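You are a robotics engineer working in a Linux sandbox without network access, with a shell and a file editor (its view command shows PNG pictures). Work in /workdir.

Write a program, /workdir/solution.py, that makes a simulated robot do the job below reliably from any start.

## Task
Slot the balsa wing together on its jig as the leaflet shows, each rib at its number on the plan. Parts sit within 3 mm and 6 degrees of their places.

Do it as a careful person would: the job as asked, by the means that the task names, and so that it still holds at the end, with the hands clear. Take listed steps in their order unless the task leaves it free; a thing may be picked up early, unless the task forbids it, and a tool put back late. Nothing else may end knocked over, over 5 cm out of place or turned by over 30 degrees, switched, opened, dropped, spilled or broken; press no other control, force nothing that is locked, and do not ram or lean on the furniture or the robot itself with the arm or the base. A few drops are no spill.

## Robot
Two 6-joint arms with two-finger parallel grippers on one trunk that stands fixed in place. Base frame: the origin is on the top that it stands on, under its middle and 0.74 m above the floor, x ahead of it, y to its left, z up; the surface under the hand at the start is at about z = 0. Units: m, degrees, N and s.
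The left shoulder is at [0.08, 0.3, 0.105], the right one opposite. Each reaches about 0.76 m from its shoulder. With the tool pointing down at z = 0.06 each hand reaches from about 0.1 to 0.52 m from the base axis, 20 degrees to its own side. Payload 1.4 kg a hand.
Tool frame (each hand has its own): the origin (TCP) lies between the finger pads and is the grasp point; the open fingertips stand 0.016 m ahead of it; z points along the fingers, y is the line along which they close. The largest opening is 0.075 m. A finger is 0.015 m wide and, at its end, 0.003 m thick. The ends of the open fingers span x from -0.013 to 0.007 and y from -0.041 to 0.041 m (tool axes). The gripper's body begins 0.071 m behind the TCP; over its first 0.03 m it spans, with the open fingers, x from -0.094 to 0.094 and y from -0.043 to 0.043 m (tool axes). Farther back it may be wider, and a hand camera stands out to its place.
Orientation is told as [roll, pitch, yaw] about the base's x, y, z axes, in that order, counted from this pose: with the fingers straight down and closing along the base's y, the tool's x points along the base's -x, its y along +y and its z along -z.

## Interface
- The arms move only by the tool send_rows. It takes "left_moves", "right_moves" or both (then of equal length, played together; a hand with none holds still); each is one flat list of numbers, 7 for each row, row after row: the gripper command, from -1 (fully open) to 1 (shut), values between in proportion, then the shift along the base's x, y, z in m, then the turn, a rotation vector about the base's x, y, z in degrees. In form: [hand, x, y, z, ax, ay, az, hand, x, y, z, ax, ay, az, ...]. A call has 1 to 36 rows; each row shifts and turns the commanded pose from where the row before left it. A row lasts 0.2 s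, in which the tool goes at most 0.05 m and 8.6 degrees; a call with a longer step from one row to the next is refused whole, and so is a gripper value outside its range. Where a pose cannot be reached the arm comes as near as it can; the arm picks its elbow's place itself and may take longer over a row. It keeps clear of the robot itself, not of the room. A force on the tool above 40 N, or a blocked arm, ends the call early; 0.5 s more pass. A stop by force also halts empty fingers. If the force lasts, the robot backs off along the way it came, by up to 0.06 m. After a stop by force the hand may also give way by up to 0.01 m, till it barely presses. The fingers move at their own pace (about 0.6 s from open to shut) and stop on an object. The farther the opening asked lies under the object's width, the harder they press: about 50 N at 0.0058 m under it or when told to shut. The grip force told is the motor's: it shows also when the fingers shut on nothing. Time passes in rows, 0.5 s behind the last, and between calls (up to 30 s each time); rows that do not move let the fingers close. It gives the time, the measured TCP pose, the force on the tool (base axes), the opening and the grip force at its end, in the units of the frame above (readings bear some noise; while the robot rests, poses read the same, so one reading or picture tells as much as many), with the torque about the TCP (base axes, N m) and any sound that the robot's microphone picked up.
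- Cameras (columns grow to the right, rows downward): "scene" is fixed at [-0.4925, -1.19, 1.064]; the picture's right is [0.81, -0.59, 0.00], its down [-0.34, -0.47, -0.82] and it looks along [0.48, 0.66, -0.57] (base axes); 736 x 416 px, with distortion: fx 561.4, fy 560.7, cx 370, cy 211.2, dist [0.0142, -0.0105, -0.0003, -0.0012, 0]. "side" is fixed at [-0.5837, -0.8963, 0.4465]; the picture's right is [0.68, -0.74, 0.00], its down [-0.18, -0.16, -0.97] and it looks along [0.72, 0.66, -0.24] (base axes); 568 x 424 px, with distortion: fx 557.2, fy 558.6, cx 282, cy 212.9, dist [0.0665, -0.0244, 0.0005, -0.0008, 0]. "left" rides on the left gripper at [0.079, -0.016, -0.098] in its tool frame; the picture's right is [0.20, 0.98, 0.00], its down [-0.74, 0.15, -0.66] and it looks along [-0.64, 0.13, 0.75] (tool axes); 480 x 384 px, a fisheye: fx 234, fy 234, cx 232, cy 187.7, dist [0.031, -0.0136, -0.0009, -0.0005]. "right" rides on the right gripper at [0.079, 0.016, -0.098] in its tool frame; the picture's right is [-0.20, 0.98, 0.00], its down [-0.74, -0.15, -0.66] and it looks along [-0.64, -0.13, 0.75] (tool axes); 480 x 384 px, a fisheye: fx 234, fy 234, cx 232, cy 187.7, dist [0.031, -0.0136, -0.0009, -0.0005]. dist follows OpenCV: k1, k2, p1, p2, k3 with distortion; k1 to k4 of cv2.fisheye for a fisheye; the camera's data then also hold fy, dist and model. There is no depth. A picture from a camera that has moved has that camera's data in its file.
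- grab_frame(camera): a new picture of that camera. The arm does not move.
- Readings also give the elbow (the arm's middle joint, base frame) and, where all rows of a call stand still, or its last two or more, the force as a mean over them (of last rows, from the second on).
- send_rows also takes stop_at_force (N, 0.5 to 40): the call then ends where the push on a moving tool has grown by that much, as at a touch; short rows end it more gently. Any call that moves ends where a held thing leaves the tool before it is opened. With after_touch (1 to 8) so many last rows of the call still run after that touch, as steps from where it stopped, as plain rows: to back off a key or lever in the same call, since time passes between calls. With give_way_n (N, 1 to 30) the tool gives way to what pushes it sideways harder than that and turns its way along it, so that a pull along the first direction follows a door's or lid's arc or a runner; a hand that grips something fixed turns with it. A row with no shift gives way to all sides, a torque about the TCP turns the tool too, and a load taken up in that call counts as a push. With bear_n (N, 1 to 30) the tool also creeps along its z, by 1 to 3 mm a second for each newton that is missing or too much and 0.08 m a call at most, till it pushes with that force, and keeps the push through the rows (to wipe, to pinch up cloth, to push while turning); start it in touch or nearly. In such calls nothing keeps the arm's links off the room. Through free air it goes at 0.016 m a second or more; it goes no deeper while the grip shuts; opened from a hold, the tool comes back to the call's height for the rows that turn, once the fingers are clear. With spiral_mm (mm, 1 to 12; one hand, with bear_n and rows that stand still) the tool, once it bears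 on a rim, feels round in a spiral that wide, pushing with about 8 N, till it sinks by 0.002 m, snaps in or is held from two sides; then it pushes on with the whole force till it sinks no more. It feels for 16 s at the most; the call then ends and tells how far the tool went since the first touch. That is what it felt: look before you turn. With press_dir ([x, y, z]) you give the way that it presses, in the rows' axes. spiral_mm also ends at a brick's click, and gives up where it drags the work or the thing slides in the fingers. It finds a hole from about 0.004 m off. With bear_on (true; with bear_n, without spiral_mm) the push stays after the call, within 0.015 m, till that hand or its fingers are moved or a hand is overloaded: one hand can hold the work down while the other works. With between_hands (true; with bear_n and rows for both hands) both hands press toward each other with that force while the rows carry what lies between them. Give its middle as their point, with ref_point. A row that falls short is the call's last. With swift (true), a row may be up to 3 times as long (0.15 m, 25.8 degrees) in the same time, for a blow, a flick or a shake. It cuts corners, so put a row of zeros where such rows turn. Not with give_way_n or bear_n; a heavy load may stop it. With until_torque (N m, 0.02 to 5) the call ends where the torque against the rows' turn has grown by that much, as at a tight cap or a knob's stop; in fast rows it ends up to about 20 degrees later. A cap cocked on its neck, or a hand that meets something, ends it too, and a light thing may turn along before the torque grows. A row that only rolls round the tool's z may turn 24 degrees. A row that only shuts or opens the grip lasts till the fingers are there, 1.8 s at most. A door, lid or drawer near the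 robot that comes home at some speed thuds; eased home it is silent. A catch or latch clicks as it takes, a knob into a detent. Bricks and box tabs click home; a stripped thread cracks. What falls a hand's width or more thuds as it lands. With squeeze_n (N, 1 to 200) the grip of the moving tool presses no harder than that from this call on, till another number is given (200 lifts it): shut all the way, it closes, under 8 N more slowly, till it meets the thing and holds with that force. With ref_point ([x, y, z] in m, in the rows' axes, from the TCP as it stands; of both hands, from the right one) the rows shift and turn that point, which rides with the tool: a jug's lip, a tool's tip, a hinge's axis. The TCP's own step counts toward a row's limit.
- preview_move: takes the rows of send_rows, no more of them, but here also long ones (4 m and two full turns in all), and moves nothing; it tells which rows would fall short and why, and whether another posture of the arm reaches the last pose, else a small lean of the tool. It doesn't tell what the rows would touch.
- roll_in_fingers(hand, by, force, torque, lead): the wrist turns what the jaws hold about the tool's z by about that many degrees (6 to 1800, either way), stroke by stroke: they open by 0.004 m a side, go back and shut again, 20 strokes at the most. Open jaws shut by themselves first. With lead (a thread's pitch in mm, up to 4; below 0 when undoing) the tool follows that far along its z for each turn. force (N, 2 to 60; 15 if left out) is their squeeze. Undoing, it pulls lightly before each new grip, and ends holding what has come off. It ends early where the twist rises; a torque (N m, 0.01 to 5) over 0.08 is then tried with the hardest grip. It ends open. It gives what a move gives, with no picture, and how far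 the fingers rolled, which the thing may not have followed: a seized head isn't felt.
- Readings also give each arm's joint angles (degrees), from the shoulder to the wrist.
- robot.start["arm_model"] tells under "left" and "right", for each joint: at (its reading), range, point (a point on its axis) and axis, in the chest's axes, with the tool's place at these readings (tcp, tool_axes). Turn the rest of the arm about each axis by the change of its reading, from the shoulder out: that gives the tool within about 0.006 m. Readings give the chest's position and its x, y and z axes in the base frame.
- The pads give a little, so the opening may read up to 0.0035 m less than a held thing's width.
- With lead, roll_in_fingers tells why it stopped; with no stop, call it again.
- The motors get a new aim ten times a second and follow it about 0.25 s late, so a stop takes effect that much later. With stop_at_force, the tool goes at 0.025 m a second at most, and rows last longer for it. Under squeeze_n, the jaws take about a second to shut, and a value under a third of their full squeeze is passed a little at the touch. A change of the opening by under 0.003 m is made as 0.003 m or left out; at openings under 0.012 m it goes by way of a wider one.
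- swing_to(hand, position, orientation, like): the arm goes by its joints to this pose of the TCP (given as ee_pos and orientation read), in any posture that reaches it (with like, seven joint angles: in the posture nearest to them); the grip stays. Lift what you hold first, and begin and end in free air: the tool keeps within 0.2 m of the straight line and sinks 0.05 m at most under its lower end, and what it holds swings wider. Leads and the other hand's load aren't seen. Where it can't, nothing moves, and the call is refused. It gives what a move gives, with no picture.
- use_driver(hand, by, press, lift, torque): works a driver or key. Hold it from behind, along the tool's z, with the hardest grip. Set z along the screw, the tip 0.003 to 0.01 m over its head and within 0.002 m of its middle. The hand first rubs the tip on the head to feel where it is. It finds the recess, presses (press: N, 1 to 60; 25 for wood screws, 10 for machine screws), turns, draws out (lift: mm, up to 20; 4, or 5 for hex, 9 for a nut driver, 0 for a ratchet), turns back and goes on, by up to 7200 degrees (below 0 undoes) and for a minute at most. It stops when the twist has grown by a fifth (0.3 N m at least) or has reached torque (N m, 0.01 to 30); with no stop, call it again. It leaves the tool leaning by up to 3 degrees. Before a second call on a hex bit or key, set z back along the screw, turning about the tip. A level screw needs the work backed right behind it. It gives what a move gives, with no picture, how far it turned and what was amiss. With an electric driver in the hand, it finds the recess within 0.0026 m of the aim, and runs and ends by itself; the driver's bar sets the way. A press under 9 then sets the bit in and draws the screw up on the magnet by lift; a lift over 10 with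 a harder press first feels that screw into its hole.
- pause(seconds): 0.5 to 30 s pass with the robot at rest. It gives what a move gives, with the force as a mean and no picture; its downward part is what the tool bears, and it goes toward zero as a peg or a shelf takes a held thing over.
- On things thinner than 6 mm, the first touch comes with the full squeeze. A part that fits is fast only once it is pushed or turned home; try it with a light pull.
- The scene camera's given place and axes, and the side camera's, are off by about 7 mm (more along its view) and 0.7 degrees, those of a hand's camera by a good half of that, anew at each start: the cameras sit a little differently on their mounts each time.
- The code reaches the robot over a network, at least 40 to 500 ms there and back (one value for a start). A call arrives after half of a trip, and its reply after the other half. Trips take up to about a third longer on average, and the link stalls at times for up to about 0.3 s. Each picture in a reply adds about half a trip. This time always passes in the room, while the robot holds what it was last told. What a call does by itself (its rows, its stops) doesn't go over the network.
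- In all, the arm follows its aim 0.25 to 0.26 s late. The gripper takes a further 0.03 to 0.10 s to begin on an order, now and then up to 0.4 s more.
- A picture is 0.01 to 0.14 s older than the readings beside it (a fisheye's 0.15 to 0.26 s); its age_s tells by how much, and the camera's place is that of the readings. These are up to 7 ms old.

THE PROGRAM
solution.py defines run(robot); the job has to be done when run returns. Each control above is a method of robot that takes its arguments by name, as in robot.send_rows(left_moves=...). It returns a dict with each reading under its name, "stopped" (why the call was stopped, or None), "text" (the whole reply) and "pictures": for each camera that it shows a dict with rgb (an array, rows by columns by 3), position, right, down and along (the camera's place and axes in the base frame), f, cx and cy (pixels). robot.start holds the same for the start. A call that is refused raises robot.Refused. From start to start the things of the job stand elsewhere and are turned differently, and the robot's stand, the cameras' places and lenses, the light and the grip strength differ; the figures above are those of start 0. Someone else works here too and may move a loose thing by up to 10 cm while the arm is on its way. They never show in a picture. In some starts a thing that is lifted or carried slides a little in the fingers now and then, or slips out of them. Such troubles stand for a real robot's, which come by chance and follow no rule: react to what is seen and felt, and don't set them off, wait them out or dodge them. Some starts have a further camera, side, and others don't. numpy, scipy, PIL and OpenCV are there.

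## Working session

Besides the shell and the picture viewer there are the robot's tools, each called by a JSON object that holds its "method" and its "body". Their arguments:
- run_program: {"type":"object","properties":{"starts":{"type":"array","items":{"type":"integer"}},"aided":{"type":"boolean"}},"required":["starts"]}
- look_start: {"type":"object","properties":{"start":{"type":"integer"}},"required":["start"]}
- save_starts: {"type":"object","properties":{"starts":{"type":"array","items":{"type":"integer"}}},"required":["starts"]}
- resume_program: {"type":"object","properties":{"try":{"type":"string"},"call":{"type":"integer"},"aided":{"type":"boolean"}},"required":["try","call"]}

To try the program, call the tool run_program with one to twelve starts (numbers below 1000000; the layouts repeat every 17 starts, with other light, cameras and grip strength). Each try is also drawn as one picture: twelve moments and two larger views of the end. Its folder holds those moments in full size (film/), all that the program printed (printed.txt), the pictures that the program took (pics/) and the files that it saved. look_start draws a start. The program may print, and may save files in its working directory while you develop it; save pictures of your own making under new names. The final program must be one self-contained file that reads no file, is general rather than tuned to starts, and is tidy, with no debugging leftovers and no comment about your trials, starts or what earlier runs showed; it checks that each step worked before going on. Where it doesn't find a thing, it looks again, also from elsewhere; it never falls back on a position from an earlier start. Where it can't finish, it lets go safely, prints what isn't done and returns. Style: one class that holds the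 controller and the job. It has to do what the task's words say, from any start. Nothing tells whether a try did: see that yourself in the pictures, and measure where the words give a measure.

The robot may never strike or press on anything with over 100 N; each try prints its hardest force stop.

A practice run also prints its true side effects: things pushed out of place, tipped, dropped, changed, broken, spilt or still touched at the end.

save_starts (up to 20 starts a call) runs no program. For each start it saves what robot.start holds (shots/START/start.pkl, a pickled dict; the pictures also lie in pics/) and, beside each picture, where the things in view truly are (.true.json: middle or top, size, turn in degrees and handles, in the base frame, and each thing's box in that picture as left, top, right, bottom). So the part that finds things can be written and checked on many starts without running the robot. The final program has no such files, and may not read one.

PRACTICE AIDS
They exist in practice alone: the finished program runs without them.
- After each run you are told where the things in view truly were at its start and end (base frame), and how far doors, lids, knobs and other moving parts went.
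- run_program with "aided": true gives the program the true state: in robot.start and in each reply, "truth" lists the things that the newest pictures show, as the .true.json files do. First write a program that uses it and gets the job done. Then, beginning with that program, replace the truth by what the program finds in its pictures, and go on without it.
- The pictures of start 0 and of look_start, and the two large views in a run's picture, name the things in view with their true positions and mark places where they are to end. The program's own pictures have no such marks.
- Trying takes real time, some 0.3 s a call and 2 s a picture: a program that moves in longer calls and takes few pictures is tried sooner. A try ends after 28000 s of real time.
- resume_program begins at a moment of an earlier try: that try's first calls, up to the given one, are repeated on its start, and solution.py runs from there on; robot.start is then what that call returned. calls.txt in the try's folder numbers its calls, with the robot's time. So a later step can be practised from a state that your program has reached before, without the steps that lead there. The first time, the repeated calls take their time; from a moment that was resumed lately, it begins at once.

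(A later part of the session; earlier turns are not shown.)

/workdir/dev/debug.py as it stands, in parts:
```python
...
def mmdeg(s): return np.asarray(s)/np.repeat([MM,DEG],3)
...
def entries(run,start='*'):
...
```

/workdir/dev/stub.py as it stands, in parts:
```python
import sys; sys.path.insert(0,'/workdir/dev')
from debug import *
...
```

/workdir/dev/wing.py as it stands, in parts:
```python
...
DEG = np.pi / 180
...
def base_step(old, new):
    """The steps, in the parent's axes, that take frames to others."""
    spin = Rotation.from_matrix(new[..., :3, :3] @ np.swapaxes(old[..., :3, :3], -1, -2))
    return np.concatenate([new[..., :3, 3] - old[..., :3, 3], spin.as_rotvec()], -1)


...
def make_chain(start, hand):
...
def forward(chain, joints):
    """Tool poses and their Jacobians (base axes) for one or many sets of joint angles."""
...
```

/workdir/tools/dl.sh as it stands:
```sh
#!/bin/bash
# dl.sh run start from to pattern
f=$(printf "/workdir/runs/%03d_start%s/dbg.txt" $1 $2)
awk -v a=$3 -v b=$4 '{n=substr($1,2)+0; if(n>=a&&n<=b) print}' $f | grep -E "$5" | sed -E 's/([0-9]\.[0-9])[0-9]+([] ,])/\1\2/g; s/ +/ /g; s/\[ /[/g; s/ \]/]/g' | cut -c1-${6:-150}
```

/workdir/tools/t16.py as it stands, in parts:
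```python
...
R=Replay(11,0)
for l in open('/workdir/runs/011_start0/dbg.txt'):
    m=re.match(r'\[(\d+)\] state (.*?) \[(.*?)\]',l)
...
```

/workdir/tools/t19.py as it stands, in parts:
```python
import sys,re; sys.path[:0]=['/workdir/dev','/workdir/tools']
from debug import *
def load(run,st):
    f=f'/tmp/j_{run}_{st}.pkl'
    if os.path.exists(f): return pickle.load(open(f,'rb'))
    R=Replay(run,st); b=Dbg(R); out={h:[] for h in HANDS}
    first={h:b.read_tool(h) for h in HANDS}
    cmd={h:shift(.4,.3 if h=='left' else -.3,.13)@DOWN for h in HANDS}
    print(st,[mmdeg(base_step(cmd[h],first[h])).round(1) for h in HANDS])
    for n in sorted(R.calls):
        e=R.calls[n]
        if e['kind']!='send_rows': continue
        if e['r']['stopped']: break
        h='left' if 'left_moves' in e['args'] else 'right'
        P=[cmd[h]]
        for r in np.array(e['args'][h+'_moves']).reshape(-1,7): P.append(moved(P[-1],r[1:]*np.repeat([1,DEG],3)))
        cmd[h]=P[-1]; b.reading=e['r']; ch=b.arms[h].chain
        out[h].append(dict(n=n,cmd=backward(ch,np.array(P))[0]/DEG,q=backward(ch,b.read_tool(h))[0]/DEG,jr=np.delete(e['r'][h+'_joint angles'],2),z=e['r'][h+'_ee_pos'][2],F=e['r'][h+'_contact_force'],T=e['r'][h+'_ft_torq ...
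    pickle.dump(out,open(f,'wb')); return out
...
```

```bash
cd /workdir && cat > /tmp/a.py <<'E'
import sys,re; sys.path[:0]=['/workdir/dev','/workdir/tools']
from debug import *
for st in (0,3,5,7,11):
    E=entries(12,st); txt=open(E[0]['dir']+'/dbg.txt').read().splitlines()
    calls={e['n']:e for e in E if e['kind']=='send_rows'}
    name=None; out={}
    for l in txt:
        if ' plan ' in l: name=l.split('plan ')[1].split(' grip')[0]+('*' if 'None' not in l else '')
        if ' down ' in l:
            n=int(l[1:l.index(']')]); h=name.split()[-1].strip('*')
            v=[float(x) for x in re.findall(r'-?\d+\.\d*',l)]
            dt=calls[n]['r']['time_s']-calls[n-1]['r']['time_s'] if n-1 in calls else np.nan
            out.setdefault(name,[]).append([v[1]-v[7],v[2]-v[8],dt,*calls[n]['r'][h+'_joint angles']])
    print(st,'; '.join(f"{k} j{np.mean(v,0)[3]:.0f} e{np.mean(v,0)[6]:.0f} d{np.median(abs(np.diff(np.array(v)[:,:2],axis=0)),0).round(1)} t{np.nanmedian(np.array(v)[:,2]):.1f}" for k,v in out.items()))
E=entries(12,5); calls={e['n']:e for e in E if e['kind']=='send_rows'}
for n in (388,389,390,391): print(calls[n]['r']['time_s'],calls[n]['r']['right_joint angles'],calls[n]['r']['text'][:200].replace('\n',' | '))
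E
python /tmp/a.py
```

```text
0 main spar right j57 e95 d[0.6 0.8] t1.8; rear spar left j57 e66 d[0.3 0.5] t1.8; trailing edge left j51 e66 d[1.1 0.5] t1.8; rib 1 right j72 e58 d[0.3 0.2] t1.8; rib 2 right j60 e59 d[1.3 0.4] t1.8; rib 2 left j38 e107 d[1.1 0.8] t1.8; rib 3 right j58 e73 d[1.3 0.7] t1.8; rib 4 right j51 e77 d[0.3 1.1] t1.8; rib 5 right j48 e88 d[0.5 0.6] t1.8; rib 6 right j44 e97 d[0.7 1. ] t1.8; rib 7 right j38 e104 d[0.6 0.9] t1.8; rib 8 right j33 e111 d[0.8 0.4] t1.8; rib 9 right j26 e116 d[0.7 0.4] t1.8; tip block right j13 e131 d[0.4 0.4] t1.8; dowel left j65 e87 d[0.6 0.4] t1.8; dowel left* j30 e75 d[0.9 1.4] t1.8; dowel right j59 e104 d[0.5 0.3] t1.8
3 main spar left j61 e79 d[0.8 0.4] t1.8; rear spar left j56 e67 d[0.6 0.5] t1.9; trailing edge left j49 e71 d[0.4 0.4] t1.8; rib 1 right j74 e62 d[0.5 0.9] t1.9; rib 2 right j63 e66 d[0.4 0.6] t1.9; rib 3 right j57 e71 d[0.5 0.4] t1.8; rib 4 right j50 e75 d[0.6 0.3] t1.9; rib 5 right j47 e85 d[0.9 1. ] t1.9; rib 6 right j43 e94 d[1.3 0.8] t1.8; rib 7 right j38 e102 d[0.5 0.3] t1.9; rib 8 right j32 e108 d[0.7 0.3] t1.8; rib 9 right j26 e113 d[0.7 0.7] t1.9; tip block right j13 e129 d[0.3 0.4] t1.9; dowel left j63 e91 d[0.3 0.2] t1.9
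5 main spar left j61 e78 d[0.4 0.5] t1.8; rear spar left j56 e67 d[0.9 1. ] t1.8; trailing edge left j49 e68 d[1.1 0.8] t1.8; rib 1 left j30 e112 d[1.1 0.8] t1.8; rib 2 right j60 e59 d[0.9 0.8] t1.8
7 main spar left* j51 e105 d[1.1 0.5] t1.8; main spar left j52 e103 d[1.  1.1] t1.9; rear spar left j46 e93 d[0.7 0.5] t1.8; trailing edge left j43 e85 d[0.4 0.5] t1.8; rib 1 right* j62 e95 d[0.9 1.2] t1.8
11 main spar left j60 e77 d[0.4 0.4] t2.0; rear spar left j53 e79 d[0.4 0.3] t2.0; trailing edge left j48 e67 d[1.6 1.7] t2.0; rib 1 right j71 e56 d[0.7 1.3] t2.0; rib 1 left j28 e108 d[0.4 0.5] t2.0; rib 2 right j59 e56 d[0.5 0.4] t2.0
776.1 [60.4, 44.7, 0.0, 57.1, 69.3, 98.3, 61.8] time_s: 776.1 | left_ee_pos: [0.253, 0.4358, 0.1282] | left_orientation: [0.7, -1.2, 29.8] | left_contact_force: [-0.8, -0.3, 0.2] | left_ft_torque: [0.01, 0.01, -0.01] | left_finger_gap: 0.0749 | left_finger_for
778.0 [60.3, 44.8, 0.0, 57.0, 69.4, 98.3, 61.8] time_s: 778.0 | left_ee_pos: [0.253, 0.4358, 0.1282] | left_orientation: [0.7, -1.2, 29.8] | left_contact_force: [-0.1, -0.1, -0.3] | left_ft_torque: [0.0, -0.02, -0.03] | left_finger_gap: 0.0749 | left_finger_fo
779.8 [60.3, 44.3, 0.0, 58.4, 69.0, 98.2, 61.8] time_s: 779.8 | left_ee_pos: [0.253, 0.4358, 0.1282] | left_orientation: [0.7, -1.2, 29.8] | left_contact_force: [-1.2, 0.3, 0.4] | left_ft_torque: [0.01, 0.03, -0.04] | left_finger_gap: 0.0749 | left_finger_forc
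781.6 [60.4, 44.7, 0.0, 57.8, 68.8, 98.3, 61.8] time_s: 781.6 | left_ee_pos: [0.253, 0.4358, 0.1282] | left_orientation: [0.7, -1.2, 29.8] | left_contact_force: [-0.2, -0.8, -0.1] | left_ft_torque: [-0.02, -0.03, -0.03] | left_finger_gap: 0.0749 | left_finger_
```

```bash
cd /workdir && cat > /tmp/a.py <<'E'
import sys,re; sys.path[:0]=['/workdir/dev','/workdir/tools']
from debug import *
E=entries(13,5); ch=make_chain(E[0]['r'],'right')
out=pickle.load(open(E[0]['dir']+'/exp.pkl','rb'))
calls=[e for e in E if e['kind']=='send_rows']
for i,(q,j,F,T,J) in enumerate(out[0][:40]):
    print(i,(j-q),mmdeg(base_step(forward(ch,q*DEG)[0],forward(ch,j*DEG)[0])).round(1),calls[i+2]['r']['time_s'],F)
print(calls[10]['r']['text'][-400:])
E
python /tmp/a.py
```

```text
0 [-0.18  2.07 -3.81 -3.76  0.31 -0.69] [16.5 17.7 -0.2  4.3 -3.7  0.4] 7.0 [-2.0, -1.4, -2.5]
1 [-0.08  0.9  -1.01 -4.19  0.3  -0.48] [12.8 14.4 -2.6  3.3 -2.9  0.3] 7.8 [2.1, 3.2, -1.5]
2 [-0.18  0.38 -0.19 -3.44  0.13 -0.44] [10.2 10.3 -2.   2.6 -2.1  0.2] 8.6 [2.7, 2.8, -1.1]
3 [-0.23 -1.04  2.83 -3.66  0.03 -0.5 ] [ 6.5  4.9 -3.1  1.5 -1.2  0.3] 9.4 [3.6, 4.9, -1.3]
4 [-0.13 -2.21  3.71 -3.52 -0.05 -0.4 ] [ 4.1  3.7  3.   1.7 -1.2  0.3] 10.3 [-3.2, -4.6, 0.9]
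5 [-0.15 -1.38  3.59 -3.09 -0.18 -0.33] [ 2.8  2.2 -3.4  0.8 -0.4  0.2] 11.1 [4.6, 4.4, 0.1]
6 [-0.16 -2.34  5.43 -3.1  -0.28 -0.36] [-0.1 -1.4 -3.2  0.2  0.2  0.2] 11.9 [4.0, 5.0, 0.0]
7 [-0.11 -2.33  4.1  -3.71 -0.34 -0.29] [ 3.2  4.2  2.6  1.8 -0.9  0.2] 12.7 [-3.4, -5.1, -0.8]
8 [-0.14 -1.92  3.33 -3.62 -0.42 -0.32] [ 4.1  5.5  2.6  2.1 -1.   0.2] 13.5 [-3.2, -5.9, -1.9]
9 [-0.16 -1.92  4.36 -3.64 -0.55 -0.36] [ 2.3  3.2 -1.8  1.3 -0.3  0.3] 14.3 [3.4, 4.4, -0.9]
10 [-0.14 -1.41  2.96 -4.44 -0.58 -0.43] [ 6.1  9.   0.1  2.7 -1.3  0.4] 15.1 [-3.0, -3.4, -1.6]
11 [-0.13 -1.56  2.78 -5.07 -0.4  -0.36] [ 8.3 11.5  2.2  3.4 -2.   0.3] 15.9 [-3.1, -5.1, -1.0]
12 [-0.14 -1.49  2.64 -5.   -0.4  -0.37] [ 8.4 11.5  2.2  3.4 -2.   0.3] 16.7 [-3.0, -4.4, -1.4]
13 [-0.14 -1.49  2.64 -5.   -0.4  -0.37] [ 8.4 11.5  2.2  3.4 -2.   0.3] 17.5 [-2.3, -3.6, -1.3]
14 [-0.03 -1.1   2.48 -4.47 -0.31 -0.26] [ 6.6 10.2 -0.6  2.7 -1.6  0.3] 18.3 [1.8, 1.9, -1.2]
15 [-0.09 -0.22  0.82 -4.48 -0.13 -0.23] [ 9.8 13.  -0.9  3.2 -2.2  0.2] 19.3 [1.9, 1.8, -1.9]
16 [-0.11 -0.15  0.67 -4.44 -0.14 -0.13] [10.1 13.1 -0.8  3.3 -2.2  0. ] 20.1 [3.0, 1.2, -1.1]
17 [-0.07  0.44 -1.32 -4.78 -0.02 -0.02] [13.8 18.4  3.2  4.6 -3.3 -0. ] 20.9 [-3.1, -2.7, -0.6]
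18 [ 0.08 -1.79  4.27 -3.36  0.19  0.14] [ 1.5  2.6 -3.2  0.6 -0.6 -0.1] 21.7 [1.7, 2.9, -0.3]
19 [ 0.1  -1.03  1.56 -3.38  0.27  0.28] [ 5.8  8.6  2.2  2.2 -1.8 -0.2] 22.5 [-4.1, -3.7, -1.1]
20 [-0.02 -0.97  2.26 -3.27  0.4   0.25] [ 5.6  5.8 -1.5  1.4 -1.4 -0.3] 23.7 [1.1, 2.4, -0.7]
21 [-0.    0.31 -0.85 -3.94  0.51  0.15] [12.  14.2  1.5  3.3 -3.  -0.2] 24.5 [-2.8, -3.3, -1.9]
22 [ 0.05  0.56 -1.49 -4.    0.55  0.2 ] [12.8 15.8  2.3  3.7 -3.3 -0.2] 25.3 [-3.5, -3.8, -1.1]
23 [-0.09  0.65 -0.85 -3.19  0.27  0.05] [10.2 11.3 -1.4  2.6 -2.2 -0.2] 26.1 [0.3, 0.9, -2.8]
24 [-0.04  0.31 -0.04 -3.46  0.44  0.09] [ 9.7 10.5 -2.2  2.3 -2.2 -0.2] 26.9 [2.1, 4.2, -1.2]
25 [ 0.01 -0.03  0.51 -3.35  0.47  0.26] [ 8.3  9.5 -1.7  2.  -2.  -0.3] 27.9 [1.2, 2.5, -1.6]
26 [ 0.04 -0.23 -0.06 -3.52  0.66  0.36] [10.  11.3  2.4  2.7 -2.7 -0.4] 28.8 [-3.6, -4.6, -1.4]
27 [-0.    0.44 -1.54 -2.88  0.49  0.27] [10.5 12.   3.3  2.9 -2.7 -0.3] 29.6 [-2.6, -3.9, -1.0]
28 [ 0.09  1.17 -2.98 -3.33  0.65  0.42] [13.3 16.5  3.7  3.7 -3.5 -0.4] 30.4 [-2.6, -2.3, -1.0]
29 [ 0.01 -0.02  0.18 -2.47  0.51  0.33] [ 6.9  7.2 -0.6  1.5 -1.7 -0.4] 31.2 [2.7, 2.9, -0.8]
30 [ 0.03 -0.27  0.94 -2.71  0.59  0.35] [ 6.4  6.4 -1.9  1.3 -1.6 -0.4] 32.0 [-0.9, -0.7, -2.4]
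31 [ 0.02  0.69 -1.95 -2.85  0.61  0.34] [11.2 12.6  3.1  2.9 -2.9 -0.4] 32.8 [-3.3, -4.1, -0.7]
32 [ 0.14  1.02 -2.5  -2.52  0.73  0.46] [10.5 13.   2.5  2.7 -2.9 -0.4] 33.6 [-3.7, -3.8, -0.5]
33 [ 0.08 -0.28  0.84 -1.71  0.77  0.42] [ 4.1  3.3 -1.7  0.4 -1.2 -0.5] 34.4 [1.9, 4.1, 0.1]
34 [ 0.07 -0.2   0.8  -1.61  0.75  0.41] [ 3.9  3.  -2.2  0.3 -1.1 -0.5] 35.2 [2.3, 4.1, 0.0]
35 [ 0.07 -0.2   0.8  -1.61  0.75  0.41] [ 3.9  3.  -2.2  0.3 -1.1 -0.5] 36.0 [2.9, 3.7, 0.6]
36 [ 0.06 -0.98  2.37 -2.11  0.58  0.31] [ 2.4  1.7 -2.3  0.2 -0.8 -0.3] 36.8 [-0.3, -0.2, -2.1]
37 [ 0.03 -0.76  0.97 -2.25  0.53  0.18] [ 5.2  5.   2.1  1.3 -1.6 -0.2] 37.6 [-2.6, -2.8, 0.6]
38 [-0.07 -1.43  3.28 -2.09  0.39  0.06] [ 1.6 -0.7 -2.4 -0.1 -0.4 -0.2] 38.4 [3.5, 4.4, 0.5]
39 [-0.06  0.39 -1.08 -2.95  0.25 -0.02] [10.  11.1  1.9  2.8 -2.4 -0.1] 39.2 [-2.6, -3.1, -1.1]
11.5, 0.7, 1.2]
right_contact_force: [-3.2, -5.9, -1.9]
right_ft_torque: [0.15, -0.09, 0.06]
right_finger_gap: 0.0749
right_finger_force: 0.0
right_joint angles: [54.5, 62.6, 0.0, 25.1, 83.5, 82.6, 54.0]
right_elbow: [0.208, -0.093, 0.2269]
right joints allow a turn about the tool's z of: [60.0, 0.0]
chest position: [-0.0, 0.0, 0.105]
chest axes: [[1.0, 0.0, 0.0], [0.0, 1.0, 0.0], [0.0, 0.0, 1.0]]
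```

```bash
cd /workdir && cat > /tmp/a.py <<'E'
import sys,re,glob
import numpy as np
run=int(sys.argv[1])
for f in sorted(glob.glob(f'/workdir/runs/{run:03d}_start*/dbg.txt')):
    st=f.split('start')[1].split('/')[0]; out=[]
    for l in open(f):
        if ' plan ' in l: out.append([l.split('plan ')[1].split(' grip')[0]+('*' if 'None' not in l else '')])
        if ' down ' in l:
            v=[float(x) for x in re.findall(r'-?\d+\.\d*',l)]
            out[-1].append(f"{v[3]:.0f}/{v[3]-v[0]:.0f}/{v[-1]:.0f}")
        if ' lowered ' in l: out[-1].append('|')
    for o in out:
        if 1<o.count('|')<6 or len(sys.argv)>2: print(st,*o[:45])
E
python /tmp/a.py 12; cp /tmp/a.py tools/dn.py
```

```text
0 rear spar left 16/1/1 12/-2/0 13/-1/1 8/-2/-2 7/2/2 7/3/6 7/5/4 10/-1/-0 | 8/-2/-1 9/-1/-1 9/0/1 5/-1/0 2/-0/-0 -1/1/-1 -1/1/5 |
11 rib 1 left 18/-0/-1 17/-0/-1 15/1/-1 13/1/-1 10/1/-1 7/1/-0 6/1/1 4/1/2 3/3/6 3/3/5 2/4/5 2/3/8 2/4/4 7/1/-0 | 7/1/-1 5/2/-0 3/2/1 3/3/2 2/3/3 1/4/5 2/3/6 2/4/5 7/1/0 | 7/2/-1 6/2/-1 6/3/-0 4/2/0 3/2/0 2/3/2 2/3/3 2/4/7 3/2/-0
11 rib 1 left 19/0/-0 16/0/-0 13/1/0 11/1/-0 8/1/0 6/1/-0 5/2/4 4/2/5 4/3/6 3/4/8 8/1/0 | 8/1/-2 6/1/-1 4/2/-1 3/2/2 3/3/6 2/4/7 2/3/5 2/4/7 8/1/-0 18/-0/-0 16/1/1 13/1/-1 10/0/1 7/1/-0 5/1/2 4/2/4 4/3/4 3/4/11 8/-0/0 | 7/-0/1 6/0/-1 4/1/2 3/2/5 3/2/4 2/3/7 2/4/8 7/0/-1 | 7/1/-1 5/0/0 3/2/3
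11 rib 1 left 18/-1/-2 18/0/-1 14/-0/-0 11/0/-1 9/1/0 6/0/0 4/2/4 3/2/4 3/3/8 2/4/10 6/-1/-0 | 6/0/-1 6/0/-0 3/0/1 2/2/6 2/3/7 1/4/8 2/2/1 |
16 trailing edge left 15/-0/-0 12/0/1 10/1/0 9/3/4 9/5/6 15/1/-0 | 13/0/-1 12/-0/-0 9/1/2 8/2/0 5/1/-0 1/-1/-1 0/2/2 0/1/5 |
3 rib 4 right 20/1/1 16/0/-2 15/2/-0 12/1/-2 11/2/0 8/1/-1 6/1/-1 4/2/3 3/3/5 3/3/5 3/4/6 7/0/-2 | 8/1/1 7/1/1 6/1/-1 5/2/1 3/1/3 3/3/5 2/4/8 9/2/-0 | 8/2/2 6/2/-1 4/2/-1 3/2/-1 2/2/2 0/2/-1 1/2/-1 |
```

```bash
cd /workdir && python tools/dn.py 12 all | grep -E "^(0|3) (rib [23579]|tip|dowel)|^13 rear|^16 rear" | cut -c1-200 | head -20; tools/dl.sh 12 0 0 9999 "state rib 2" 190
```

```text
0 rib 2 right 20/2/1 21/3/-1 17/-0/-1 13/-0/-2 9/-0/-1 7/1/1 5/2/-1 3/1/-0 2/2/-2 1/2/1 0/3/0 1/1/0 |
0 rib 2 left 18/-0/-1 18/1/-1 14/-1/0 11/1/-0 9/1/0 5/-1/-0 2/0/-0 0/2/4 0/1/2 |
0 rib 3 right 19/1/2 17/-0/-2 11/-3/-1 7/-1/3 3/-0/-1 -0/-0/-0 -1/1/-1 |
0 rib 5 right 17/-1/0 18/0/0 14/-1/2 11/1/-1 7/-1/0 4/0/-0 1/1/-0 -1/2/3 -1/1/2 |
0 rib 7 right 18/-1/0 15/1/-1 12/1/-0 9/-0/0 6/1/2 4/1/1 3/3/8 3/4/12 7/-0/-1 19/0/0 16/1/0 13/1/-1 10/1/0 8/1/-1 6/1/1 3/0/-2 1/2/0 -0/2/3 0/1/2 |
0 rib 9 right 19/0/-0 18/0/-0 15/0/-1 13/1/0 10/0/-1 7/0/0 4/0/0 1/-0/-1 -0/2/4 0/1/-0 |
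0 tip block right 16/-0/1 16/0/-0 12/-0/-1 9/-0/0 7/2/6 5/1/0 1/-0/1 0/3/9 1/1/3 |
0 dowel left 17/-0/-2 17/0/-1 15/-0/1 12/0/-1 9/0/1 6/1/1 5/1/1 1/-0/0 0/3/7 1/1/3 |
0 dowel right
0 dowel left 17/-0/-1 17/0/-1 15/-1/-1 12/0/-0 10/1/2 10/3/4 9/4/8 10/4/5 9/4/6 15/1/-1 | 12/-1/-1 13/0/-1 11/-1/1 7/-0/2 5/1/1 4/2/1 3/3/7 3/4/10 6/-1/-0 | 6/-1/-1 5/-0/-0 5/0/-0 4/2/6 4/3/7 4/5/9 8/
0 dowel left
0 dowel left* 7/-0/0 5/-1/1 4/-2/1 0/-0/4 0/1/6 |
0 dowel left 18/0/1 16/-0/-0 13/0/0 11/1/-0 9/1/1 6/0/0 3/0/-0 1/2/3 1/3/8 1/4/4 1/1/2 |
0 dowel right 17/-1/-1 15/-1/-1 13/1/-1 9/0/1 7/1/0 4/1/-1 3/2/4 3/3/3 2/4/11 2/3/5 2/5/9 5/-1/-2 | 5/-1/-2 5/-0/0 5/1/-1 3/1/1 3/3/6 2/4/9 7/0/-1 | 6/0/-1 5/0/2 5/0/-0 3/1/6 3/3/7 3/4/10 7/-0/-1 | 6/
0 dowel left 18/1/-1 18/1/-1 13/-2/1 10/1/-1 7/0/-1 4/0/0 4/3/4 3/3/7 3/4/11 6/-1/1 | 5/-2/1 5/-1/-2 5/-0/0 4/2/6 3/3/8 3/4/10 3/4/7 2/4/10 3/4/10 2/4/13 6/-1/2 | 6/-1/-0 5/-0/-1 4/-0/2 3/2/5 3/3/8 3/
0 dowel right
0 dowel left* 7/-0/-1 6/-0/-1 6/0/-1 4/1/-1 1/-0/0 -0/2/4 0/2/0 |
13 rear spar left 15/-0/0 14/-0/0 11/-2/-2 8/-1/-2 5/0/-1 2/1/2 -1/-0/-0 -1/1/3 15/-0/-1 15/0/0 12/0/-2 10/1/-1 7/1/-1 4/0/-0 3/1/-0 -1/0/-2 -1/1/1 |
16 rear spar left 15/-0/-0 14/-1/0 13/-1/1 9/-1/-1 7/2/7 7/3/7 7/5/11 12/0/-1 | 10/-0/0 10/0/-2 9/0/-1 6/0/0 3/-0/-1 -0/-0/0 -1/1/1
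16 rear spar left 16/1/-0 14/-1/-0 13/-1/0 10/0/0 7/0/0 3/-0/-1 1/1/-0 0/3/5 0/1/4
[316] state rib 2 [17.8 -404.6 -5.8 -0.3 0.2 -89.9] 562.8 142.6 truth (array([-13.2, -435.5 , -6.]), -180.0, 0, [0.0, 0.0])
[365] state rib 2 [0.5 -1.4 1.7 -1.5 -1.1 -0.6] 4.7 1.0 truth (array([-0.2, 0.5 , 0.]), -90.0, 0, [0.0, 0.0])
[396] state rib 2 [0.5 0.6 0.8 0.1 -0.1 0.1] 1.6 0.5 truth (array([0.7, 0.5 , 0.]), -90.0, 0, [0.0, 0.0])
```

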